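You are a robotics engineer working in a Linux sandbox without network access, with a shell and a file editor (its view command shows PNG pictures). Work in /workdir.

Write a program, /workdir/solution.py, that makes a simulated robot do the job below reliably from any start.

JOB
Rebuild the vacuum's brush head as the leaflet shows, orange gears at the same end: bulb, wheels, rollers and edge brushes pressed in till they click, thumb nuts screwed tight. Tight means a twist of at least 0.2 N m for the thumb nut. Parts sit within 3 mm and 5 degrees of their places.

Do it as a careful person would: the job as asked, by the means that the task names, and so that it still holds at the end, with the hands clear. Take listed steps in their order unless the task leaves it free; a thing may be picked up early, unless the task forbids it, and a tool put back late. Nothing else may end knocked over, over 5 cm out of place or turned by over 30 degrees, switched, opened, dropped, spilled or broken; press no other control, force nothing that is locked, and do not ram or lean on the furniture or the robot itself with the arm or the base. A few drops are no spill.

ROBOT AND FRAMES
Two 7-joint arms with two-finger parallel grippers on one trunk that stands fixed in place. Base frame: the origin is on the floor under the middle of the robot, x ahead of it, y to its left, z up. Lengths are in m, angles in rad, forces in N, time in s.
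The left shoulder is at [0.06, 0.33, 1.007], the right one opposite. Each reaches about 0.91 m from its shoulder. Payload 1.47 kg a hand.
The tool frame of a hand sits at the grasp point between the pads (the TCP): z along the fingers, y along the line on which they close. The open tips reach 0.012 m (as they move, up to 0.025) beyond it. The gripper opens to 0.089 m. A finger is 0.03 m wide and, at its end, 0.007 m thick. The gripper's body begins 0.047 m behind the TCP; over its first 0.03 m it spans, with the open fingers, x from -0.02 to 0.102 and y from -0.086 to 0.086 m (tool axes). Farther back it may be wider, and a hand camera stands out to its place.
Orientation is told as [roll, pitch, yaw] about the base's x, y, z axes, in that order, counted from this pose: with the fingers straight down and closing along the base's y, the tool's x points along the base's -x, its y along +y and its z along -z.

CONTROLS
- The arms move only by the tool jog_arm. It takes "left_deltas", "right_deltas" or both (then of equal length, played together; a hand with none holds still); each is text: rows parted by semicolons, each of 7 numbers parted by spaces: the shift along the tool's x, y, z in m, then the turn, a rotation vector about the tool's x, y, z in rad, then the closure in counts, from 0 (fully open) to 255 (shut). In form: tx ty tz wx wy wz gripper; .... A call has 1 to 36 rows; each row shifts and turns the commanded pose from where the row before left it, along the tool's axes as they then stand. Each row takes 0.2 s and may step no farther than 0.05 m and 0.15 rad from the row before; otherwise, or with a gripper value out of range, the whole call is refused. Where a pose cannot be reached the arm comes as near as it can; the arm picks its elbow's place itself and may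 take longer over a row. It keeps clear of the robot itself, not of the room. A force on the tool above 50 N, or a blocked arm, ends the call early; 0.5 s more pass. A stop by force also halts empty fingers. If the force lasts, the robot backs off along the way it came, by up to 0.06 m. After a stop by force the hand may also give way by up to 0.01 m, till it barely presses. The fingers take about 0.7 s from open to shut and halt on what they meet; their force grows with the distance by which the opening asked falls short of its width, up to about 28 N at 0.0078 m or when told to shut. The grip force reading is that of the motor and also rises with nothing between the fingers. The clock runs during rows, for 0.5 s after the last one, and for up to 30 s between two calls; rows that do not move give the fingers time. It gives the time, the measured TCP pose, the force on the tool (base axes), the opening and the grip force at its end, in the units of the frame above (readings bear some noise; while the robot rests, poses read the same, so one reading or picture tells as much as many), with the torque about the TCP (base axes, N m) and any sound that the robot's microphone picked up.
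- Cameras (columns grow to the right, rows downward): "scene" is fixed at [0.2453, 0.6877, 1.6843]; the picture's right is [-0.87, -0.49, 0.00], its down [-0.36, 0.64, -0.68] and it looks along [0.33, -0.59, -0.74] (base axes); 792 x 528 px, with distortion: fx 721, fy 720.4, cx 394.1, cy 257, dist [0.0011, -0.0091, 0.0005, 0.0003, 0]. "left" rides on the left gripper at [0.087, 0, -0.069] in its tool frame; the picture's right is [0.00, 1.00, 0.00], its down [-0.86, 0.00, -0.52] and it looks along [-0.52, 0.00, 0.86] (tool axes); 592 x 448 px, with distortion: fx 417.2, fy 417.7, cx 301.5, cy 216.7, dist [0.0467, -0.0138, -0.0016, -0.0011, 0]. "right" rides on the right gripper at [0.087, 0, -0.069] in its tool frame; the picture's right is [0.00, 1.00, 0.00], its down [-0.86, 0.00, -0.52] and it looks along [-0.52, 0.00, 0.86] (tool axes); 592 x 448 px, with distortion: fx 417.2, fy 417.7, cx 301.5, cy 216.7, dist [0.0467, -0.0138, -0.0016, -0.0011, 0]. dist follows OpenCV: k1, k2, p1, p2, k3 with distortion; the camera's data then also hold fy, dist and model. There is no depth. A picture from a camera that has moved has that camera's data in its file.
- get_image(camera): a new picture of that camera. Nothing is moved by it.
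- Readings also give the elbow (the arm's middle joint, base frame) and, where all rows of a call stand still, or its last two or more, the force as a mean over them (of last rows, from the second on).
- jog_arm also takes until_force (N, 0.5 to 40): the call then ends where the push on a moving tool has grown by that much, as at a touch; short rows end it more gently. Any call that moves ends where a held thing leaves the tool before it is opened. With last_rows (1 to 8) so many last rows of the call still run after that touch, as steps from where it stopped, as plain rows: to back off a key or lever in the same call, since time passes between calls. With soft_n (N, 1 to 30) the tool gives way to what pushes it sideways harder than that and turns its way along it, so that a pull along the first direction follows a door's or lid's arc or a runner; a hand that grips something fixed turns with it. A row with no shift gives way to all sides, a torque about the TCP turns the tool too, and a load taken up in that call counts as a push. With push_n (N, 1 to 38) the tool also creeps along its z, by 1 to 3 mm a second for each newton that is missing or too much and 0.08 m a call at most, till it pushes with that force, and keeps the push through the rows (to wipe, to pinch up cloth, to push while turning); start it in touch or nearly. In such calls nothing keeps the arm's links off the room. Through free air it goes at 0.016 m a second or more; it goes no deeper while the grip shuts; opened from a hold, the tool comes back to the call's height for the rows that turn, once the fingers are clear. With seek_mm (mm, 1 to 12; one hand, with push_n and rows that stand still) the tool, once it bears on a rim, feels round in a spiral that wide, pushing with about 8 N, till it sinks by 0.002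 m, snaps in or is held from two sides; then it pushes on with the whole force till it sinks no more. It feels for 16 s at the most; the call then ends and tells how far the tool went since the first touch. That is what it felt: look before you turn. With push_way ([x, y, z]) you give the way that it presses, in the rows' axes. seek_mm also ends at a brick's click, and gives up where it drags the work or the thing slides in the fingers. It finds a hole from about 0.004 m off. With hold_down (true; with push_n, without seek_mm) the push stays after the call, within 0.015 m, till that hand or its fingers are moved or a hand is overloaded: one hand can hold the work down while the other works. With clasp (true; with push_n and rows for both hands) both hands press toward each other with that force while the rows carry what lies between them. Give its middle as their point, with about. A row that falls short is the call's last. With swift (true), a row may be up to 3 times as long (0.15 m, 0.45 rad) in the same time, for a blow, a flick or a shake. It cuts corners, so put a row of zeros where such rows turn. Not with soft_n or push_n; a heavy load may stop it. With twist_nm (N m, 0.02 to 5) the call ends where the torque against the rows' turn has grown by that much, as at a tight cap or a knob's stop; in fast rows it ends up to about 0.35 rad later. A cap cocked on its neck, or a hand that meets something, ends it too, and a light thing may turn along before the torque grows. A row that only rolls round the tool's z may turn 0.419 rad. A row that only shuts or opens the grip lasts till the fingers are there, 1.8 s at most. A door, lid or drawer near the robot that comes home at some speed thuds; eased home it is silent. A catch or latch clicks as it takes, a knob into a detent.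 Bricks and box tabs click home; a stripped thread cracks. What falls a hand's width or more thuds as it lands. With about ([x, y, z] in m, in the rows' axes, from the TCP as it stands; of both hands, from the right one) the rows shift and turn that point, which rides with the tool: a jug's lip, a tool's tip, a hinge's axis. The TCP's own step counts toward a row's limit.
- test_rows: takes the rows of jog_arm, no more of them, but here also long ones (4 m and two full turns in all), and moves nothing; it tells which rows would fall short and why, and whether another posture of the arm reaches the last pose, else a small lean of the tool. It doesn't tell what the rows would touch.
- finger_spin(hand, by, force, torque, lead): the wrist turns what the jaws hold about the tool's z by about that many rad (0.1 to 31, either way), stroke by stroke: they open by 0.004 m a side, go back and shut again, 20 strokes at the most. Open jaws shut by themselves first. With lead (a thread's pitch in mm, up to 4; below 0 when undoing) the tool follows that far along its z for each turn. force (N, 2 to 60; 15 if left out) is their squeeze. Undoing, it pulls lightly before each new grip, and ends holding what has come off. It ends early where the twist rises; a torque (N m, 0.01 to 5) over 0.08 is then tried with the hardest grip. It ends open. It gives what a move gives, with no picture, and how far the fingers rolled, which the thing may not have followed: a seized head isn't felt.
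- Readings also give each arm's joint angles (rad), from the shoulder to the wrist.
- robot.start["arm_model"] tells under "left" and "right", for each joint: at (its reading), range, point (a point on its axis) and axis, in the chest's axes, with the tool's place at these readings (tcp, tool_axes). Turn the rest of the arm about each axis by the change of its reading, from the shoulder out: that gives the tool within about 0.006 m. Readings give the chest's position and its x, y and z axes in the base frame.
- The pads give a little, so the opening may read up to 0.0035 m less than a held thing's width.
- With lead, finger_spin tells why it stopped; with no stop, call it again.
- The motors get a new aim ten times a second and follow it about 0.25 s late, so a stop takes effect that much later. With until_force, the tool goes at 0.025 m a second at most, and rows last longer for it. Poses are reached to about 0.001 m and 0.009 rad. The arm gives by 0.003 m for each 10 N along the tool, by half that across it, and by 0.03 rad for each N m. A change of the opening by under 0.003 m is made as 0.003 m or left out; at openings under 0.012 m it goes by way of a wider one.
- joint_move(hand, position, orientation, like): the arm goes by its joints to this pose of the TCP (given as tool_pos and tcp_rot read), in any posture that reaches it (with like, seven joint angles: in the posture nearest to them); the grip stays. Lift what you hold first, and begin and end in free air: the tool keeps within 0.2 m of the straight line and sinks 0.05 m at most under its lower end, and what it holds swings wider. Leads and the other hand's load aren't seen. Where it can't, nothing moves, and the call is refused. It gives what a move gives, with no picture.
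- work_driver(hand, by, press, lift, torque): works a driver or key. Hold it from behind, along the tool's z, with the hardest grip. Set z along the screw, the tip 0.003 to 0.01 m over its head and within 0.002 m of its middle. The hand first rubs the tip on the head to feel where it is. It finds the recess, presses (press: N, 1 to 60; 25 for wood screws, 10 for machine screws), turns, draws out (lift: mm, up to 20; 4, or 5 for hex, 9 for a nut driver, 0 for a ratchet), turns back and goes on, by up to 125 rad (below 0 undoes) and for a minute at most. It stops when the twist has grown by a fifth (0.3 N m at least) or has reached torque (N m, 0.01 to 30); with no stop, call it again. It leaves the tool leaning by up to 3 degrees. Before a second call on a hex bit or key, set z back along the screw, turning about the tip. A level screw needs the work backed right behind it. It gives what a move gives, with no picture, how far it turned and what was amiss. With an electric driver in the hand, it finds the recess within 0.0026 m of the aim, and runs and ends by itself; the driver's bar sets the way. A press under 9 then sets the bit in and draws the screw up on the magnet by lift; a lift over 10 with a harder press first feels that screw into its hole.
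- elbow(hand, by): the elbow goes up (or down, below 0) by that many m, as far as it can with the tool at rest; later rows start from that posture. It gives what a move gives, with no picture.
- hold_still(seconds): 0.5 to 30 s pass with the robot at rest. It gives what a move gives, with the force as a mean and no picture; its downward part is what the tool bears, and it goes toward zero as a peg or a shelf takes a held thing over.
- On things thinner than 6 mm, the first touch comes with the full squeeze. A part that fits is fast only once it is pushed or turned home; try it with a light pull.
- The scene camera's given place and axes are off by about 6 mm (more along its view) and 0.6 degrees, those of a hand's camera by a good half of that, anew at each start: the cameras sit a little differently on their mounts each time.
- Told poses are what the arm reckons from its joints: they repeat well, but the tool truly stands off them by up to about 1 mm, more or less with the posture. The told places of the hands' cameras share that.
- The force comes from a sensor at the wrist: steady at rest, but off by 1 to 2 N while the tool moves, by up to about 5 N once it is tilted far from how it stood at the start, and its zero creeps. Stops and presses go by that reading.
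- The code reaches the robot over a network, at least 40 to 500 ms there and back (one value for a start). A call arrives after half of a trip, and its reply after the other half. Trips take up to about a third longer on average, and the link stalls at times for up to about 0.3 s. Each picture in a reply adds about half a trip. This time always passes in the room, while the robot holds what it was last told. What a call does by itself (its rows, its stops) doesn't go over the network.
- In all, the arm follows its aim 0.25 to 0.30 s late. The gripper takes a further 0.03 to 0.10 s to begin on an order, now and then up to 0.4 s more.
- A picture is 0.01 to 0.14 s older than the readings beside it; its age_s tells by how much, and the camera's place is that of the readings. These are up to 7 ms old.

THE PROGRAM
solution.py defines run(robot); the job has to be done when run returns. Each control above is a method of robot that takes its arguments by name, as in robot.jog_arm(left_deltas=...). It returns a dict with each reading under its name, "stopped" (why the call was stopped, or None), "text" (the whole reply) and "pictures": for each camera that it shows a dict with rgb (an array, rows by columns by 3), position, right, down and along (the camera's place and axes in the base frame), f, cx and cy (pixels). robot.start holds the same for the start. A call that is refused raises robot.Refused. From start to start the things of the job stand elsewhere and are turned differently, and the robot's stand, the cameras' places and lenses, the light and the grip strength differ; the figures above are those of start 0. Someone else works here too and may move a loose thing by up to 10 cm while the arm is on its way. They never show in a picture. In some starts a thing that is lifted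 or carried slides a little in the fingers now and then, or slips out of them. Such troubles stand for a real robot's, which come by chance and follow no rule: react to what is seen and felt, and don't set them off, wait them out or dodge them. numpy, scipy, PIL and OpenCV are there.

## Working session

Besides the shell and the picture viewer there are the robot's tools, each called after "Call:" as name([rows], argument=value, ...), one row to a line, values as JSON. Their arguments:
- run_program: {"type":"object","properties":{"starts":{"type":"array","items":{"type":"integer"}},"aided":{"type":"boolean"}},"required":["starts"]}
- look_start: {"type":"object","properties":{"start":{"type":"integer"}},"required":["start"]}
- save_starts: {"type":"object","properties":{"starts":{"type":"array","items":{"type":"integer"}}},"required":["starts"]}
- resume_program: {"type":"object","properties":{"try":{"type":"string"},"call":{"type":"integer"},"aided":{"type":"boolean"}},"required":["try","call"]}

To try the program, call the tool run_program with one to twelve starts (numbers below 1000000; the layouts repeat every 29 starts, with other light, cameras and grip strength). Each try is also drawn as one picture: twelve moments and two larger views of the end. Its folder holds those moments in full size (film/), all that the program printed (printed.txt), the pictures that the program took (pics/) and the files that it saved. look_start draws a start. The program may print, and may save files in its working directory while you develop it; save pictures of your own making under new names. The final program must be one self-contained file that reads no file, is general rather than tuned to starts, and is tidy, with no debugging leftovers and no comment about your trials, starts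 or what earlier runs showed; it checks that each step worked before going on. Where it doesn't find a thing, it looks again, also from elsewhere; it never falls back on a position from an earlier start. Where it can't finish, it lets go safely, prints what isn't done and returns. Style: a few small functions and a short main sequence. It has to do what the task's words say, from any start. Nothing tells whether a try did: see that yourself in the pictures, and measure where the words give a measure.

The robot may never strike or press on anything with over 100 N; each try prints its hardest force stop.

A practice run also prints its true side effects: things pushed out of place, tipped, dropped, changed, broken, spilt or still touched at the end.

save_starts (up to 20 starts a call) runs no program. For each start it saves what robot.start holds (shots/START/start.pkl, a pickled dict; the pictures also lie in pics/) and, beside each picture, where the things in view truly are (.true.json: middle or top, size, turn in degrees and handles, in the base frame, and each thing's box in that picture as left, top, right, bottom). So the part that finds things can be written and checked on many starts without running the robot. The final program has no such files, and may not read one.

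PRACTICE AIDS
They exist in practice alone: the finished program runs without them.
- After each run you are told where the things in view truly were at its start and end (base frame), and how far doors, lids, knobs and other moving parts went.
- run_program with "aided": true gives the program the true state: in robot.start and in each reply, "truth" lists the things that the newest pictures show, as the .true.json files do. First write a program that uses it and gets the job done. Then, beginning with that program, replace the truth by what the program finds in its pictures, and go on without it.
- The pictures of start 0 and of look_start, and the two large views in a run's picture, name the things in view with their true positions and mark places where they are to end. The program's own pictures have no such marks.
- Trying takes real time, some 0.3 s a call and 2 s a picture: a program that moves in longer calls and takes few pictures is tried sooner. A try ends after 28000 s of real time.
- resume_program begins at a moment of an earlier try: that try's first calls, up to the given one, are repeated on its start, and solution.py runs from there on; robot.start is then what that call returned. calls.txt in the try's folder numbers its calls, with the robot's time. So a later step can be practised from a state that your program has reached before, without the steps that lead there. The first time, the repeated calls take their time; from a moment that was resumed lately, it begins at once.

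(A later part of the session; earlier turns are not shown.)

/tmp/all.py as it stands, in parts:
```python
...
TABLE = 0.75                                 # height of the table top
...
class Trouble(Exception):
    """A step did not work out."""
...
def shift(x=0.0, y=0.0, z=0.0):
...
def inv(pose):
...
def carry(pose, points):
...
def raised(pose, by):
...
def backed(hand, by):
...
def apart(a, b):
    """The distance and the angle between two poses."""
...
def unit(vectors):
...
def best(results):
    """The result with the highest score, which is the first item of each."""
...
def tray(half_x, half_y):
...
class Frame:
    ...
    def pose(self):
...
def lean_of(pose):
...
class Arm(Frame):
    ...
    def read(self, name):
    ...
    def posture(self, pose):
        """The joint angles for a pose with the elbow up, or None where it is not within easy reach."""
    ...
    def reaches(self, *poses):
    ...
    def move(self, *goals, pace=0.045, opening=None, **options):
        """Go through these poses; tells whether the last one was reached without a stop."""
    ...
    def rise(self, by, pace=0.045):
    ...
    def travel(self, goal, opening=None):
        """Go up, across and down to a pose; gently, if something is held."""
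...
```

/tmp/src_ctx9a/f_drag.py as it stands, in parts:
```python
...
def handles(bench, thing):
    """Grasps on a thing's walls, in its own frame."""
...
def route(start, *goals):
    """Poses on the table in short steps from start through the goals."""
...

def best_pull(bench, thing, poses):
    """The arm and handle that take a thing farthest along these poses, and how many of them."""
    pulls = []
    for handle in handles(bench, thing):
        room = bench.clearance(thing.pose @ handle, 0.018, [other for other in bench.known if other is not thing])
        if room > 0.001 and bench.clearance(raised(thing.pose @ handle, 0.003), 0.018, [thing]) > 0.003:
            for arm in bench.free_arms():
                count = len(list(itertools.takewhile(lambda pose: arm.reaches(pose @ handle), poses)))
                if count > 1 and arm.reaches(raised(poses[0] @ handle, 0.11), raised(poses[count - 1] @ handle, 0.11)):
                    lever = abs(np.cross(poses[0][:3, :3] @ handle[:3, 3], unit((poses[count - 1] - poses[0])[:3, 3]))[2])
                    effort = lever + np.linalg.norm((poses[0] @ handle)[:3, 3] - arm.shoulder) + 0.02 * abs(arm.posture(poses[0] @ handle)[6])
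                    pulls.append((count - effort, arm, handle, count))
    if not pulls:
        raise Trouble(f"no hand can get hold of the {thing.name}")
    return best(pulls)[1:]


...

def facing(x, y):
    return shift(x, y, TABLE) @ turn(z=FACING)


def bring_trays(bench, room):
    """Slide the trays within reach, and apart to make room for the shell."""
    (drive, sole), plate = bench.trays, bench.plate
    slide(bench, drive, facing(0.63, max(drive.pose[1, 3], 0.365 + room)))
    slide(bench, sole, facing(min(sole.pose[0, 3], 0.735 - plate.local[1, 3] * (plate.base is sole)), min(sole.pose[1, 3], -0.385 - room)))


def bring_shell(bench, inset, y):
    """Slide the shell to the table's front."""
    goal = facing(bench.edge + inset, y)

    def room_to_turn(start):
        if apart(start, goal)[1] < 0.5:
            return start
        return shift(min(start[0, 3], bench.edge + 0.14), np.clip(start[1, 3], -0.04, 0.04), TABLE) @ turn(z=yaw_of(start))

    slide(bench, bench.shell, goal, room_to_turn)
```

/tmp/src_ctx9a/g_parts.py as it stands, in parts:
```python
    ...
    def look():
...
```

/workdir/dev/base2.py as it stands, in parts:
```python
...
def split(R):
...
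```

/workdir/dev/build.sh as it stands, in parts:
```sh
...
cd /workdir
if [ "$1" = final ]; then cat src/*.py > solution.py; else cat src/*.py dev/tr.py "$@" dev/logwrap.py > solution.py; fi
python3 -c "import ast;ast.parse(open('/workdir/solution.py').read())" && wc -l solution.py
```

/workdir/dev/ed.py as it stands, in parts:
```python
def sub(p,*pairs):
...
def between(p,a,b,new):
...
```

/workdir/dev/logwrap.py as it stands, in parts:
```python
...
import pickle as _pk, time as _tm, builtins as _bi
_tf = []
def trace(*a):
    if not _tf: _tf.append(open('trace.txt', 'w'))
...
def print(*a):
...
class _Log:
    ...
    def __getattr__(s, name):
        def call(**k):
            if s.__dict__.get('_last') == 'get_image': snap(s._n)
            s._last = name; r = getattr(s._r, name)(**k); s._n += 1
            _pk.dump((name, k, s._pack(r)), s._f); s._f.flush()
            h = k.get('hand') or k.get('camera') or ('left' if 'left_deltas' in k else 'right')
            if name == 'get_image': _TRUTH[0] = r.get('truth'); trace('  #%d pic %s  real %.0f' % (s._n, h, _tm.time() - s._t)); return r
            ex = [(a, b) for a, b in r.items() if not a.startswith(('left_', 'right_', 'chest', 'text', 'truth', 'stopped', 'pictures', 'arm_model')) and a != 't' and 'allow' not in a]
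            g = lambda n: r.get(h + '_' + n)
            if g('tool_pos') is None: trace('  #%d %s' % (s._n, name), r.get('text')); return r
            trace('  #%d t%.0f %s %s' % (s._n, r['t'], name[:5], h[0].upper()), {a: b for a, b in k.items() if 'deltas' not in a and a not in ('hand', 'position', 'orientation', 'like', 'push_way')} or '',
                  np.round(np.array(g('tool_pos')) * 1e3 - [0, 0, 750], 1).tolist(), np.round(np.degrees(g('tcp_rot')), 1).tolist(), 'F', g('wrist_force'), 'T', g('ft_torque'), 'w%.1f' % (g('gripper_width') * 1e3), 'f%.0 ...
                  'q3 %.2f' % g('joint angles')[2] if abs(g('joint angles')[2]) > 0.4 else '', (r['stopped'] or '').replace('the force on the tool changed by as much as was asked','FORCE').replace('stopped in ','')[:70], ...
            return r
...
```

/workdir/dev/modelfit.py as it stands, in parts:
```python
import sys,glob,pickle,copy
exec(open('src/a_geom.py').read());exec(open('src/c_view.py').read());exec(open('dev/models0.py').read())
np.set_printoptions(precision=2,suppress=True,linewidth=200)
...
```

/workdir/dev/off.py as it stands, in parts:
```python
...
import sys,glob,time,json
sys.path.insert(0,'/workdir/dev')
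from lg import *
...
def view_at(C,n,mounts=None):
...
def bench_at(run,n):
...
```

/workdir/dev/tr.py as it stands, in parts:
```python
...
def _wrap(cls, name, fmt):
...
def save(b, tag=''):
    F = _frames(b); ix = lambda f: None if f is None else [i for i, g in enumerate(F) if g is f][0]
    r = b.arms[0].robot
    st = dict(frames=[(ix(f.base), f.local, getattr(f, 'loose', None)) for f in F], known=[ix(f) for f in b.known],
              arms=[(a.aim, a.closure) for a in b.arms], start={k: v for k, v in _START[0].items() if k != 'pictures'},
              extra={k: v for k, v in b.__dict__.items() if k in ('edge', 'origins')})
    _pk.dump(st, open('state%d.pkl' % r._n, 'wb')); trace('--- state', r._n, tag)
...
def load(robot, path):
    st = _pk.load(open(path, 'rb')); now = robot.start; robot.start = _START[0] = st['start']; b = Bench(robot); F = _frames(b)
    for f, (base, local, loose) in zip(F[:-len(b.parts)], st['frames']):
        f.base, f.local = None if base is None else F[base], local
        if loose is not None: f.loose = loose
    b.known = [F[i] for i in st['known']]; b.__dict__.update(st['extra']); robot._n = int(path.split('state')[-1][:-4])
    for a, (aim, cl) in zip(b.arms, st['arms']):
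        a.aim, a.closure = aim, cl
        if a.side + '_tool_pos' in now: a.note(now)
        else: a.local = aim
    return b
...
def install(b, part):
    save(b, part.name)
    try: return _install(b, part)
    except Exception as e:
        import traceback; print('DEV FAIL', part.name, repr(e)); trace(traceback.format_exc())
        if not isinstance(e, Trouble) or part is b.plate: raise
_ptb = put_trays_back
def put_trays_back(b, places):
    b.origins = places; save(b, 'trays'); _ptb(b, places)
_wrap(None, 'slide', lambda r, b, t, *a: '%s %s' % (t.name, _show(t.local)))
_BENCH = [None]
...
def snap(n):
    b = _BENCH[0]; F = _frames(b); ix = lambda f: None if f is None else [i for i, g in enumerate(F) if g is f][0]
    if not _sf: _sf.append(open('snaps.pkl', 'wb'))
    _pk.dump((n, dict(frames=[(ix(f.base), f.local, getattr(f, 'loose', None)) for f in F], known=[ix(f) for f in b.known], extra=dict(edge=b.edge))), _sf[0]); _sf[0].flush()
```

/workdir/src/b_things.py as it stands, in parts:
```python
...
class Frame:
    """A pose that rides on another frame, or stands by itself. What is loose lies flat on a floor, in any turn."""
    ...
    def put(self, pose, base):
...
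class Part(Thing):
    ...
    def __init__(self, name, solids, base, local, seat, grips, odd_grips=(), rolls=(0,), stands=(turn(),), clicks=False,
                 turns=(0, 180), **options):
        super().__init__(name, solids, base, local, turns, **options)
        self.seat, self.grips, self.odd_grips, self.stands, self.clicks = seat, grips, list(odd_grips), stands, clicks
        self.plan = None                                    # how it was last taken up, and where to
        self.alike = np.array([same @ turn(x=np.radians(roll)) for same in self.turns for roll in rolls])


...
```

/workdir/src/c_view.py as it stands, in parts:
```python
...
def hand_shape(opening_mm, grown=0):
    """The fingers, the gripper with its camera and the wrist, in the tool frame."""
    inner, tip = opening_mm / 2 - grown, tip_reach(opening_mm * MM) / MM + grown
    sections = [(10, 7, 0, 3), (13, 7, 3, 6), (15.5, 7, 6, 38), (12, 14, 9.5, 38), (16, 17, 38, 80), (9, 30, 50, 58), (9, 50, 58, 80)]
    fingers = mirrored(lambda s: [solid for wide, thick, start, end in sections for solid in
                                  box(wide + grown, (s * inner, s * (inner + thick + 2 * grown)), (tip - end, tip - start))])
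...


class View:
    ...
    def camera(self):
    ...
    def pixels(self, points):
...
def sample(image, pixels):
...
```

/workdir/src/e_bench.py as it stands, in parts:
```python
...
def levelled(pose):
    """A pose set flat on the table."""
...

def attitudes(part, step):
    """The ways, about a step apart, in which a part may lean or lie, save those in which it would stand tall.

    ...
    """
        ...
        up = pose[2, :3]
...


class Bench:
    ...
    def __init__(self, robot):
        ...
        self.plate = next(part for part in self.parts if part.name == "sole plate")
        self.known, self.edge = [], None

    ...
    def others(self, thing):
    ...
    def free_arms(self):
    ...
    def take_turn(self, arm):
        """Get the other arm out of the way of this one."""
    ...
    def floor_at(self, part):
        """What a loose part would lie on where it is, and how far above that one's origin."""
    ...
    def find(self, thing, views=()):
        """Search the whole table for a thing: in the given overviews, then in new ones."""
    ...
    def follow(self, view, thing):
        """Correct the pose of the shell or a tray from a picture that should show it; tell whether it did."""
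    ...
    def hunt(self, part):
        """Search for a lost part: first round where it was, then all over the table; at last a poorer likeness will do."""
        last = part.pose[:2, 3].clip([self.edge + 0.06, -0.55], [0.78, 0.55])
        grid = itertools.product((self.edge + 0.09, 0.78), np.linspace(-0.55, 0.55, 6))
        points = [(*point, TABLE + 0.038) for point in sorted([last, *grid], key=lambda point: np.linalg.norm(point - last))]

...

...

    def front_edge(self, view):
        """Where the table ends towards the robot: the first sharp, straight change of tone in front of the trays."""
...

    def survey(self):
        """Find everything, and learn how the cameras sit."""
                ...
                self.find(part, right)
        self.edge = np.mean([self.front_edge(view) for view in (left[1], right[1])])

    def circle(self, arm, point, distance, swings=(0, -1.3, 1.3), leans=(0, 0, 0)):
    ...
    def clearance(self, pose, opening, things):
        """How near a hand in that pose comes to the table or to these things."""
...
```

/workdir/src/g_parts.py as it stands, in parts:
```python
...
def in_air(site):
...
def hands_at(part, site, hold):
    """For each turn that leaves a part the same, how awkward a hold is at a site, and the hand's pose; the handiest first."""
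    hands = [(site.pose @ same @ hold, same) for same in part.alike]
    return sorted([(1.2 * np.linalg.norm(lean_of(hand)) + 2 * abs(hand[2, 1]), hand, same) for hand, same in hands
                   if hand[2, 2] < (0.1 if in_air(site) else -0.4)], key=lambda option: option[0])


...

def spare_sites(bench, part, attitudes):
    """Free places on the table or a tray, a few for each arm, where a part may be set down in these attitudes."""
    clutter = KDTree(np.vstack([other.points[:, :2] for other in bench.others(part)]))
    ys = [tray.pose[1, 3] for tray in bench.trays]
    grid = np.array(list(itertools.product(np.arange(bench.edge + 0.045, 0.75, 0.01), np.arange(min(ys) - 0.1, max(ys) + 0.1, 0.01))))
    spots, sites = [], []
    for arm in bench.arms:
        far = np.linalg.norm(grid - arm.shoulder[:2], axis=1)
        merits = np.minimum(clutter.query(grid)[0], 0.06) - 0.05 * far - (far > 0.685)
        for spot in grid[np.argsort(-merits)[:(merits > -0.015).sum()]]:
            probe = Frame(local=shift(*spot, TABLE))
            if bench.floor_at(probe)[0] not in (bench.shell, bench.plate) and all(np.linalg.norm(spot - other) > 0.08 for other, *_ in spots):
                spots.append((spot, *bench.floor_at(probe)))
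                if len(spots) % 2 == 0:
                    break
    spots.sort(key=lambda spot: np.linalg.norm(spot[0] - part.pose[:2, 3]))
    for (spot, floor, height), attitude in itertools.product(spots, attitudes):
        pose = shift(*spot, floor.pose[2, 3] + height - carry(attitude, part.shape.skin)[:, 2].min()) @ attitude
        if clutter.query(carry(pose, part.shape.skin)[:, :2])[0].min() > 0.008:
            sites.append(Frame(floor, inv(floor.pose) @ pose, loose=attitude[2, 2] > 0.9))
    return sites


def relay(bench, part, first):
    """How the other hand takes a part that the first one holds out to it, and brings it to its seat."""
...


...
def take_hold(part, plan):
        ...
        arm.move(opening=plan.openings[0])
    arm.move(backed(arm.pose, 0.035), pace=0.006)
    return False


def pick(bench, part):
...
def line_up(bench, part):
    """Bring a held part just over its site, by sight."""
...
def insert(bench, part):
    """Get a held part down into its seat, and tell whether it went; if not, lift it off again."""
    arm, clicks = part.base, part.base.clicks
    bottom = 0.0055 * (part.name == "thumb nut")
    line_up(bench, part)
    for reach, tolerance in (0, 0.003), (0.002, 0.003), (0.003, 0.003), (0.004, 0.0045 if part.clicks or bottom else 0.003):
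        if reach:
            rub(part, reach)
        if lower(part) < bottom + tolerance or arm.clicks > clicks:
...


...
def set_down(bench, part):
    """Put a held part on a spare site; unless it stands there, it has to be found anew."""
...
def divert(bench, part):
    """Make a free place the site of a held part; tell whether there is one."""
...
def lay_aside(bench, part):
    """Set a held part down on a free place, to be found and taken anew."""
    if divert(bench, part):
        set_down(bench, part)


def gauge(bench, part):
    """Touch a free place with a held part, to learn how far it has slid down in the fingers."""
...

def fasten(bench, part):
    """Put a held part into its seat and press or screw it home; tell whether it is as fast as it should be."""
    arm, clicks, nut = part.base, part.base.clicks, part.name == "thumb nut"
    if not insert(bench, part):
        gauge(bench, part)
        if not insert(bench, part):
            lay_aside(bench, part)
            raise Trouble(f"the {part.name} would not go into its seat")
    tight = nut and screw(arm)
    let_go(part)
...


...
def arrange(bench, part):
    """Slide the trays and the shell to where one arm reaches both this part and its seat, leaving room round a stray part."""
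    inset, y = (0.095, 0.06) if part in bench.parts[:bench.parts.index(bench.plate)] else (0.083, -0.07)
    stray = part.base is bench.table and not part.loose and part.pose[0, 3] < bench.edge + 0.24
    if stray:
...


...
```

```bash
cd /workdir; cp -r src /tmp/src_ctx11a; cat > /tmp/e1.py <<'E'
import sys;sys.path.insert(0,'/workdir/dev')
from ed import *
sub('src/c_view.py',("[(10, 7, 0, 3), (13, 7, 3, 6), (15.5, 7, 6, 38), (12, 14, 9.5, 38)","[(15.5, 7, 0, 38), (12, 14, 9.5, 38)"))
between('src/e_bench.py','    def front_edge(','    def survey(','')
sub('src/e_bench.py',
('''def attitudes(part, step):''','''def table_end(view, start, way):
    """Where the table ends, going that way from a point on it: at the first sharp, straight change of tone."""
    way, size = np.array(way), np.array(view.tones.shape[1::-1])
    points = np.r_[start, TABLE] + np.arange(0, 0.14, 0.002)[:, None] * way
    strips = [view.pixels(point + np.linspace(-0.15, 0.15, 31)[:, None] * np.cross(way, [0, 0, 1])) for point in points]
    tones = sample(view.tones, np.array(strips).clip(0, size - 1))
    change = np.median(np.linalg.norm(tones[3:] - tones[:-3], axis=2), axis=1)
    return points[(change > 0.6 * change.max()).argmax() + 2] @ np.abs(way)


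def attitudes(part, step):'''),
("self.known, self.edge = [], None","self.known, self.edge, self.sides = [], None, None       # edge and sides: the table's front, right and left ends"),
("""        self.edge = np.mean([self.front_edge(view) for view in (left[1], right[1])])
""","""        drive, sole = (tray.pose[:2, 3] for tray in self.trays)
        front = min(drive[0], sole[0]) - 0.175
        self.edge = sorted(table_end(view, (front, view.camera[1, 3]), (-1, 0, 0)) for view in left + right)[2]
        self.sides = table_end(right[0], sole - [0, 0.18], (0, -1, 0)), table_end(left[0], drive + [0, 0.18], (0, 1, 0))
"""),
("""        last = part.pose[:2, 3].clip([self.edge + 0.06, -0.55], [0.78, 0.55])
        grid = itertools.product((self.edge + 0.09, 0.78), np.linspace(-0.55, 0.55, 6))
""","""        right, left = self.sides
        last = part.pose[:2, 3].clip([self.edge + 0.06, right], [0.78, left - 0.05])
        grid = itertools.product((self.edge + 0.09, 0.78), np.linspace(right + 0.05, left - 0.1, 6))
"""))
E
python3 /tmp/e1.py; cat > /tmp/r2.py <<'E'
exec(open('/workdir/dev/off.py').read())
for run in sorted(glob.glob('/workdir/runs/0[12][1289]_*')):
    run=run.split('/')[-1]
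    if not glob.glob(f'/workdir/runs/{run}/state33.pkl'): continue
    b=bench_at(run,33)
    f=open(f'/workdir/runs/{run}/log.pkl','rb');C=[pickle.load(f) for _ in range(13)]
    V=[view_at(C,n,{a.side:a.mount for a in b.arms}) for n in (4,6,9,11)]
    drive, sole = (tray.pose[:2, 3] for tray in b.trays)
    front = min(drive[0], sole[0]) - 0.175
    r,l=table_end(V[2], sole - [0, 0.18], (0, -1, 0)), table_end(V[0], drive + [0, 0.18], (0, 1, 0))
    print(run,[round(float(table_end(view, (front, view.camera[1, 3]), (-1, 0, 0))),3) for view in V],'%.3f %.3f width %.3f'%(r,l,l-r), '%.3f %.3f'%(r-sole[1],l-drive[1]))
E
OMP_NUM_THREADS=1 timeout 500 python3 /tmp/r2.py
```

```text
018_start101 [0.482, 0.482, 0.482, 0.482] -0.468 0.687 width 1.156 -0.234 0.256
018_start102 [0.479, 0.483, 0.479, 0.481] -0.570 0.588 width 1.158 -0.238 0.270
018_start103 [0.483, 0.483, 0.481, 0.483] -0.467 0.685 width 1.152 -0.256 0.260
018_start104 [0.482, 0.482, 0.478, 0.478] -0.567 0.592 width 1.158 -0.238 0.280
019_start121 [0.481, 0.481, 0.481, 0.481] -0.668 0.487 width 1.155 -0.250 0.258
019_start124 [0.482, 0.482, 0.48, 0.482] -0.617 0.538 width 1.155 -0.236 0.260
019_start127 [0.479, 0.479, 0.479, 0.481] -0.516 0.640 width 1.156 -0.238 0.282
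019_start137 [0.483, 0.483, 0.485, 0.485] -0.470 0.684 width 1.155 -0.232 0.270
021_start201 [0.532, 0.536, 0.534, 0.534] -0.672 0.491 width 1.162 -0.240 0.258
021_start202 [0.533, 0.533, 0.533, 0.533] -0.520 0.638 width 1.158 -0.238 0.264
021_start203 [0.482, 0.484, 0.48, 0.482] -0.618 0.543 width 1.162 -0.238 0.288
021_start204 [0.48, 0.482, 0.482, 0.482] -0.470 0.692 width 1.162 -0.240 0.276
022_start292 [0.482, 0.482, 0.48, 0.48] -0.568 0.590 width 1.159 -0.238 0.286
022_start294 [0.531, 0.531, 0.531, 0.531] -0.668 0.488 width 1.156 -0.238 0.252
022_start295 [0.48, 0.482, 0.48, 0.48] -0.667 0.487 width 1.154 -0.248 0.258
022_start296 [0.533, 0.533, 0.531, 0.533] -0.616 0.539 width 1.154 -0.240 0.290
```

```bash
cd /workdir; cat > /tmp/e2.py <<'E'
import sys;sys.path.insert(0,'/workdir/dev')
from ed import *
between('src/f_drag.py','def best_pull(','def facing(','''def best_pull(bench, thing, grasps, poses):
    """The arm and the handle that take a thing farthest along these poses, and how many of them.

    The fingers keep off the worktop that adjoins the table on the left.
    """
    pulls = []
    for handle in grasps:
        hands = list(itertools.takewhile(lambda hand: hand[1, 3] < bench.sides[1] - 0.03, np.array(poses) @ handle))
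        room = bench.clearance(thing.pose @ handle, 0.018, [other for other in bench.known if other is not thing])
        if room > 0.001 and bench.clearance(raised(thing.pose @ handle, 0.003), 0.018, [thing]) > 0.003:
            for arm in bench.free_arms():
                count = len(list(itertools.takewhile(arm.reaches, hands)))
                if count > 1 and arm.reaches(raised(hands[0], 0.11), raised(hands[count - 1], 0.11)):
                    lever = abs(np.cross(poses[0][:3, :3] @ handle[:3, 3], unit((poses[count - 1] - poses[0])[:3, 3]))[2])
                    effort = lever + np.linalg.norm(hands[0][:3, 3] - arm.shoulder) + 0.02 * abs(arm.posture(hands[0])[6])
                    pulls.append((count - effort, arm, handle, count))
    if not pulls:
        raise Trouble(f"no hand can get hold of the {thing.name}")
    return best(pulls)[1:]


def pull(arm, thing, handle, poses):
    """Take a thing by a handle and draw it through these poses; tell whether the fingers got down to the handle."""
    grasp = levelled(thing.pose) @ handle
    arm.move(raised(grasp, 0.06), raised(grasp, 0.035), opening=0.018)
    down = arm.move(grasp, until_force=5)
    if down:
        arm.move(opening=0)
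        arm.move(*[pose @ handle for pose in poses], pace=0.016, until_force=20)
        thing.put(arm.pose @ inv(handle), thing.base)
        arm.move(opening=0.018)
    arm.rise(0.03, pace=0.01)
    arm.rise(0.08)
    arm.move(opening=0.06)
    return down


def slide(bench, thing, goal, via=None):
    """Slide the shell or a tray over the table to a pose, holding it by a wall, in as many pulls as it takes."""
    grasps = handles(bench, thing)
    for _ in range(7):
        if (apart(thing.pose, goal) < [0.009, 0.09]).all():
            return
        start = levelled(thing.pose)
        poses = route(start, *([via(start)] if via else []), goal)
        arm, handle, count = best_pull(bench, thing, grasps, poses)
        bench.take_turn(arm)
        arm.travel(raised(start @ handle, 0.11), opening=0.06)
        if not bench.follow(arm.look(), thing):
            bench.find(thing)
        elif apart(thing.pose, start)[0] < 0.025:
            if not pull(arm, thing, handle, poses[1:count]):
                grasps = [grasp for grasp in grasps if apart(grasp, handle)[0] > 0.01] or grasps
            if not bench.follow(arm.look(), thing):
                bench.find(thing)
    raise Trouble(f"the {thing.name} would not slide into place")


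''')
sub('src/f_drag.py',
('''    (drive, sole), plate = bench.trays, bench.plate
    slide(bench, drive, facing(0.63, max(drive.pose[1, 3], 0.365 + room)))
    slide(bench, sole, facing(min(sole.pose[0, 3], 0.735 - plate.local[1, 3] * (plate.base is sole)), min(sole.pose[1, 3], -0.385 - room)))
''','''    (drive, sole), plate, (right, left) = bench.trays, bench.plate, bench.sides
    slide(bench, drive, facing(0.63, min(max(drive.pose[1, 3], 0.365 + room), left - 0.136)))
    x = min(sole.pose[0, 3], 0.735 - plate.local[1, 3] * (plate.base is sole))
    slide(bench, sole, facing(x, max(min(sole.pose[1, 3], -0.385 - room), right + 0.08)))
'''),
("goal = facing(bench.edge + inset, y)","goal = facing(max(bench.edge + inset, 0.58), y)"))

between('src/g_parts.py','def spare_sites(','def relay(','''def spare_sites(bench, part, attitudes):
    """Free places on the table or a tray where a part may be set down: for each attitude, the two roomiest near each arm."""
    cell, (right, left), sites = 0.005, bench.sides, []
    grid = np.mgrid[bench.edge + 0.015:0.86:cell, right + 0.03:left - 0.03:cell].transpose(1, 2, 0)
    clutter = np.vstack([other.points[:, :2] for other in bench.others(part)] + [grid[0], grid[:, 0], grid[:, -1]])
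    room = KDTree(clutter).query(grid)[0].clip(0, 0.045)
    for attitude in attitudes:
        skin = carry(attitude, part.shape.skin)
        least = np.min([np.roll(room, -cells, (0, 1)) for cells in np.unique(np.rint(skin[:, :2] / cell).astype(int), axis=0)], axis=0)
        for arm in bench.arms:
            far, spots = np.linalg.norm(grid - arm.shoulder[:2], axis=2), []
            free = (least > 0.008) & (far < 0.685)
            for spot in grid[free][np.argsort((0.05 * far - least)[free])]:
                if len(spots) < 2 and all(np.linalg.norm(spot - other) > 0.08 for other in spots):
                    floor, height = bench.floor_at(Frame(local=shift(*spot, TABLE)))
                    if floor not in (bench.shell, bench.plate):
                        pose = shift(*spot, floor.pose[2, 3] + height - skin[:, 2].min()) @ attitude
                        sites.append(Frame(floor, inv(floor.pose) @ pose, loose=attitude[2, 2] > 0.9))
                        spots.append(spot)
    return sorted(sites, key=lambda site: round(apart(site.pose, part.pose)[0], 1))


''')
sub('src/g_parts.py',
('''    hands = [(site.pose @ same @ hold, same) for same in part.alike]
    return sorted([(1.2 * np.linalg.norm(lean_of(hand)) + 2 * abs(hand[2, 1]), hand, same) for hand, same in hands
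                   if hand[2, 2] < (0.1 if in_air(site) else -0.4)], key=lambda option: option[0])
''','''    def awkwardness(hand):
        misses = sum((np.abs(hand - miss) < [0.2, 0.2, 0.2, 0.008]).all() for miss in part.misses)
        return 1.2 * np.linalg.norm(lean_of(hand)) + 2 * abs(hand[2, 1]) + 0.4 * misses

    hands = [(site.pose @ same @ hold, same) for same in part.alike]
    return sorted([(awkwardness(hand), hand, same) for hand, same in hands if hand[2, 2] < (0.1 if in_air(site) else -0.4)],
                  key=lambda option: option[0])
'''),
('''    arm.move(backed(arm.pose, 0.035), pace=0.006)
    return False
''','''    arm.move(backed(arm.pose, 0.035), pace=0.006)
    part.misses.append(grasp)
    return False
'''),
('''    bottom = 0.0055 * (part.name == "thumb nut")
    line_up(bench, part)
    for reach, tolerance in (0, 0.003), (0.002, 0.003), (0.003, 0.003), (0.004, 0.0045 if part.clicks or bottom else 0.003):
''','''    bottom = 0.0055 * (part.name == "thumb nut")
    slack = 0.011 if part is bench.plate else 0.0045 if part.clicks or bottom else 0.003
    line_up(bench, part)
    for reach, tolerance in (0, 0.003), (0.002, 0.003), (0.003, 0.003), (0.004, slack):
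'''),
('''    """Set a held part down on a free place, to be found and taken anew."""
    if divert(bench, part):
        set_down(bench, part)
''','''    """Set a held part down on a free place, or else where it came from, to be found and taken anew."""
    if not divert(bench, part) and not in_air(part.plan.source):
        part.plan = part.plan._replace(site=part.plan.source, placed=np.eye(4), openings=part.plan.openings[::-1])
    set_down(bench, part)
'''),
('''def fasten(bench, part):''','''def coax(bench, part):
    """Insert a held part that may sit otherwise in the fingers than was thought: lower, or a little to either side."""
    gauge(bench, part)
    for aside in 0, 0.0035, -0.007:
        part.local = shift(x=aside) @ part.local
        if insert(bench, part):
            return True
    return False


def fasten(bench, part):'''),
('''    if not insert(bench, part):
        gauge(bench, part)
        if not insert(bench, part):
            lay_aside(bench, part)
            raise Trouble(f"the {part.name} would not go into its seat")
''','''    if not (insert(bench, part) or coax(bench, part)):
        lay_aside(bench, part)
        raise Trouble(f"the {part.name} would not go into its seat")
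'''),
('''    inset, y = (0.095, 0.06) if part in bench.parts[:bench.parts.index(bench.plate)] else (0.083, -0.07)
''','''    inset = 0.083 if part.name in ("sole plate", "thumb nut") else 0.097
    y = 0.06 if part in bench.parts[:bench.parts.index(bench.plate)] else -0.07
'''))
sub('src/b_things.py',("""        self.plan = None                                    # how it was last taken up, and where to
""","""        self.plan, self.misses = None, []                   # how it was last taken up, and the hand poses that missed it
"""))
sub('dev/tr.py',("if k in ('edge', 'origins')","if k in ('edge', 'sides', 'origins')"),("extra=dict(edge=b.edge)","extra=dict(edge=b.edge, sides=b.sides)"),
("        if not isinstance(e, Trouble) or part is b.plate: raise\n","        raise\n"),
("_wrap(None, 'slide',","_wrap(Bench, 'survey', lambda r, b: (b.edge, b.sides))\n_wrap(None, 'slide',"))
sub('dev/logwrap.py',("            if s.__dict__.get('_last') == 'get_image': snap(s._n)\n","            if _tm.time() - s._t > GUARD: _bi.print('DEV GUARD'); raise SystemExit\n            if s.__dict__.get('_last') == 'get_image': snap(s._n)\n"),("_tf = []\n","_tf = []; GUARD = 7500\n"))
s=open('dev/off.py').read().replace("b.__dict__.update(st['extra'])","b.__dict__.update(st['extra']);b.sides=b.sides or (-0.67,0.6)");open('dev/off.py','w').write(s)
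E
python3 /tmp/e2.py; cat /tmp/p1.py /tmp/p2.py /tmp/p4.py /tmp/dry.py
```

```text
# planner on the hunted drops, following each plan to the seat
exec(open('/workdir/dev/off.py').read())
D=pickle.load(open('/workdir/dev/drops.pkl','rb'));o={}
for r in '121','137': o.update(pickle.load(open(f'/tmp/h1_{r}.pkl','rb')))
def lean(P): return round(np.degrees(np.linalg.norm(lean_of(P))))
def tell(b,part,p):
    kind='SEAT' if p.site is part.seat else 'AIR' if in_air(p.site) else ('STAND' if p.site.pose[2,2]>.9 else 'LAY')+str(np.round(p.site.pose[:2,3],2))
    return '%s %s %s%s lean %d>%d open %d'%(kind,p.arm.side[0],'XYZ'[p.grip.axis],p.grip[1:],lean(p.source.pose@p.grasp),lean(p.site.pose@p.placed@p.grasp),p.openings[0]*1e3-p.grip.width)
def chain(b,part):
    out=[]
    for _ in range(4):
        t0=time.time()
        p=next_move(b,part)
        if not p: out.append('NONE %.0fs'%(time.time()-t0));break
        out.append(tell(b,part,p)+' %.0fs'%(time.time()-t0))
        if in_air(p.site): out.append(tell(b,part,relay(b,part,p)));break
        if p.site is part.seat: break
        pose=p.site.pose@p.placed
        if p.site.pose[2,2]<.9: break
        pose=shift(*pose[:3,3])@turn(*-lean_of(p.site.pose@DOWN))@shift(*-pose[:3,3])@pose
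        part.put(max((pose@s for s in part.alike),key=lambda q:q[2,2]-abs(q[2,1])),p.site.base)
    return ' | '.join(out)
if __name__=='__main__':
  for i in ([int(x) for x in sys.argv[2:]] or range(int(sys.argv[1]),38,2)):
    if o[i][0]<0.25 or i in (0,20): continue
    d=D[i];b,v=snap_at(d['run'],d['pics'][-1]);part=b.parts[d['k']];part.loose=False
    for q in b.parts[:d['k']]:
        if q not in b.known: b.known.append(q)
        q.put(q.seat.pose,q.seat.base);q.loose=False
    part.put(max((o[i][1]@s for s in part.alike),key=lambda q:q[2,2]-abs(q[2,1])),b.table);part.put(part.pose,b.floor_at(part)[0])
    hit=gap(part.shape,part.pose,b.parts[:d["k"]])<-0.001
    if hit: b.known=[q for q in b.known if q not in b.parts or gap(part.shape,part.pose,[q])>-0.001]
    print(i,part.name,getattr(part.base,'name','table'),'edge %.2f'%b.edge,'(overlap)'*int(hit),chain(b,part),flush=True)
# standard plans at each saved state of a run
exec(open('/tmp/p1.py').read().split("if __name__")[0])
import re
for run in sys.argv[1:]:
    txt=open(f'/workdir/runs/{run}/trace.txt').read().split('\n');S=dict(calls(f'/workdir/runs/{run}/snaps.pkl'));k=-1;seen=set()
    for j,l in enumerate(txt):
        if l.startswith('--- state'): name=l.split(None,3)[3]
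        if 'next_move ===' in l:
            n=next(int(m.group(1)) for t in txt[j:] if (m:=re.match(r'  #(\d+) pic',t)))
            b,v=snap_at(run,n)
            cand=[p for p in b.parts if p.name==name and p.base is not p.seat.base and p.base not in b.arms]
            if not cand or (name,len(cand),cand[0].loose and round(cand[0].pose[2,2])) in seen: continue
            part=cand[0];seen.add((name,len(cand),part.loose and round(part.pose[2,2])))
            print(run[4:],'%.2f'%b.edge,name,chain(b,part),'   OLD',re.sub(r'.*=== ','',l)[len(name):130],flush=True)
exec(open('/tmp/p1.py').read().split("if __name__")[0])
def case(i):
    d=D[i];b,v=snap_at(d['run'],d['pics'][-1]);part=b.parts[d['k']];part.loose=False
    for q in b.parts[:d['k']]:
        if q not in b.known: b.known.append(q)
        q.put(q.seat.pose,q.seat.base);q.loose=False
    part.put(max((o[i][1]@s for s in part.alike),key=lambda q:q[2,2]-abs(q[2,1])),b.table);part.put(part.pose,b.floor_at(part)[0])
    b.known=[q for q in b.known if q not in b.parts or gap(part.shape,part.pose,[q])>-0.001]+[part]
    return b,part
if __name__=='__main__' and len(sys.argv)>1:
  b,part=case(int(sys.argv[1]));print(show(part.pose),b.edge,show(b.shell.pose))
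  source=Frame(part.base,part.local);yaws=[at(yaw=y) for y in range(0,360,45)]
  meetings=[Frame(b.table,shift(b.edge+.08,0,.2)@y) for y in yaws]
  k=0
  for most,grip,hold in holds_between(part,source,meetings[0],part.odd_grips,ANY_TILT):
    for arm in b.arms:
        take=best_stance(b,arm,part,source,hold,grip.width*MM)
        if take:
            res=[]
            for site in meetings:
                give=best_stance(b,arm,part,site,hold,grip.width*MM)
                if not give: res.append('-');continue
                plan=Plan(arm,grip,take[1]@hold,source,site,give[1]@inv(take[1]),(take[2],give[2]))
                res.append('OK' if relay(b,part,plan) else 'g')
            print(arm.side,tuple(grip),lean(source.pose@take[1]@hold),'%.2f'%most,res,flush=True);k+=1
    if k>24: break
# dry run of install() on a kinematic stub, to catch plain errors
exec(open('/tmp/p4.py').read().split("if __name__=='__main__' and")[0])
class Stub:
    class Refused(Exception): pass
    def __init__(s,b,part,pic): s.b,s.part,s.pic=b,part,pic;s.P={a.side:a.home for a in b.arms};s.w={'left':.089,'right':.089};s.heard=''
    def reply(s,**k):
        r=dict(stopped=None,**k)
        for h,P in s.P.items():
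            r.update({h+'_tool_pos':P[:3,3],h+'_tcp_rot':Rotation.from_matrix((P@DOWN)[:3,:3]).as_euler('xyz'),h+'_gripper_width':s.w[h],h+'_joint angles':[0]*7,h+'_wrist_force':[0,0,10]})
        return r
    def jog_arm(s,**k):
        h='left' if 'left_deltas' in k else 'right';rows=k[h+'_deltas'].split(';');assert len(rows)<=36
        for row in rows:
            v=np.array(row.split(),float);assert np.linalg.norm(v[:3])<=.05 and np.linalg.norm(v[3:6])<=.15,v;s.P[h]=s.P[h]@shift(*v[:3])@turn(*v[3:6])
        s.w[h]=max(.089*(1-v[6]/255),WIDTH[0] if v[6]==255 else 0)
        print('   jog',h,len(rows),show(s.P[h])[:3]-[0,0,750],lean(s.P[h]),v[6],{a:b for a,b in k.items() if 'deltas' not in a and a!='push_way'})
        return s.reply(heard='snap' if k.get('push_n',0)>20 else '')
    def joint_move(s,hand,position,orientation,like):
        s.P[hand]=shift(*position)@turn(*Rotation.from_euler('xyz',orientation).as_rotvec())@DOWN;print('   JOINT',hand,np.round(position,3),np.round(like,2));return s.reply()
    def get_image(s,camera): print('   pic',camera);return dict(pictures={camera:s.pic})
    def finger_spin(s,**k): return {**s.reply(),'stopped':'torque asked','fingers rolled':30}
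WIDTH=[0];_th=take_hold
def take_hold(part,plan): WIDTH[0]=plan.grip.width*MM;print('TAKE',tell(b,part,plan));return _th(part,plan)
Bench.follow=lambda *a:True;Bench.confirm=lambda *a,**k:True;Bench.spot=lambda *a:True
def _hunt(s,p): print('HUNT');s.known.append(p);p.put(max(p.pose@p.alike,key=lambda q:q[2,2]-abs(q[2,1])),s.floor_at(p)[0])
Bench.hunt=_hunt
Bench.try_pose=lambda s,v,p,pose:(0.5,pose)
_ci=Bench.close_in
Bench.close_in=lambda s,v,p,pose,c:(_ci(s,v,p,pose,c),pose)[1]
for c in map(int,sys.argv[1:]):
    b,part=case(c);C=_RUNS[D[c]['run']][0];pic=list(unpack(C[D[c]['pics'][0]][2])['pictures'].values())[0];pic['rgb']=pic['rgb']*0+100
    r=Stub(b,part,pic)
    for a in b.arms: a.robot=r;a.note(r.reply());a.aim=a.pose
    print('=====',c,part.name);print('RESULT',install(b,part))
```

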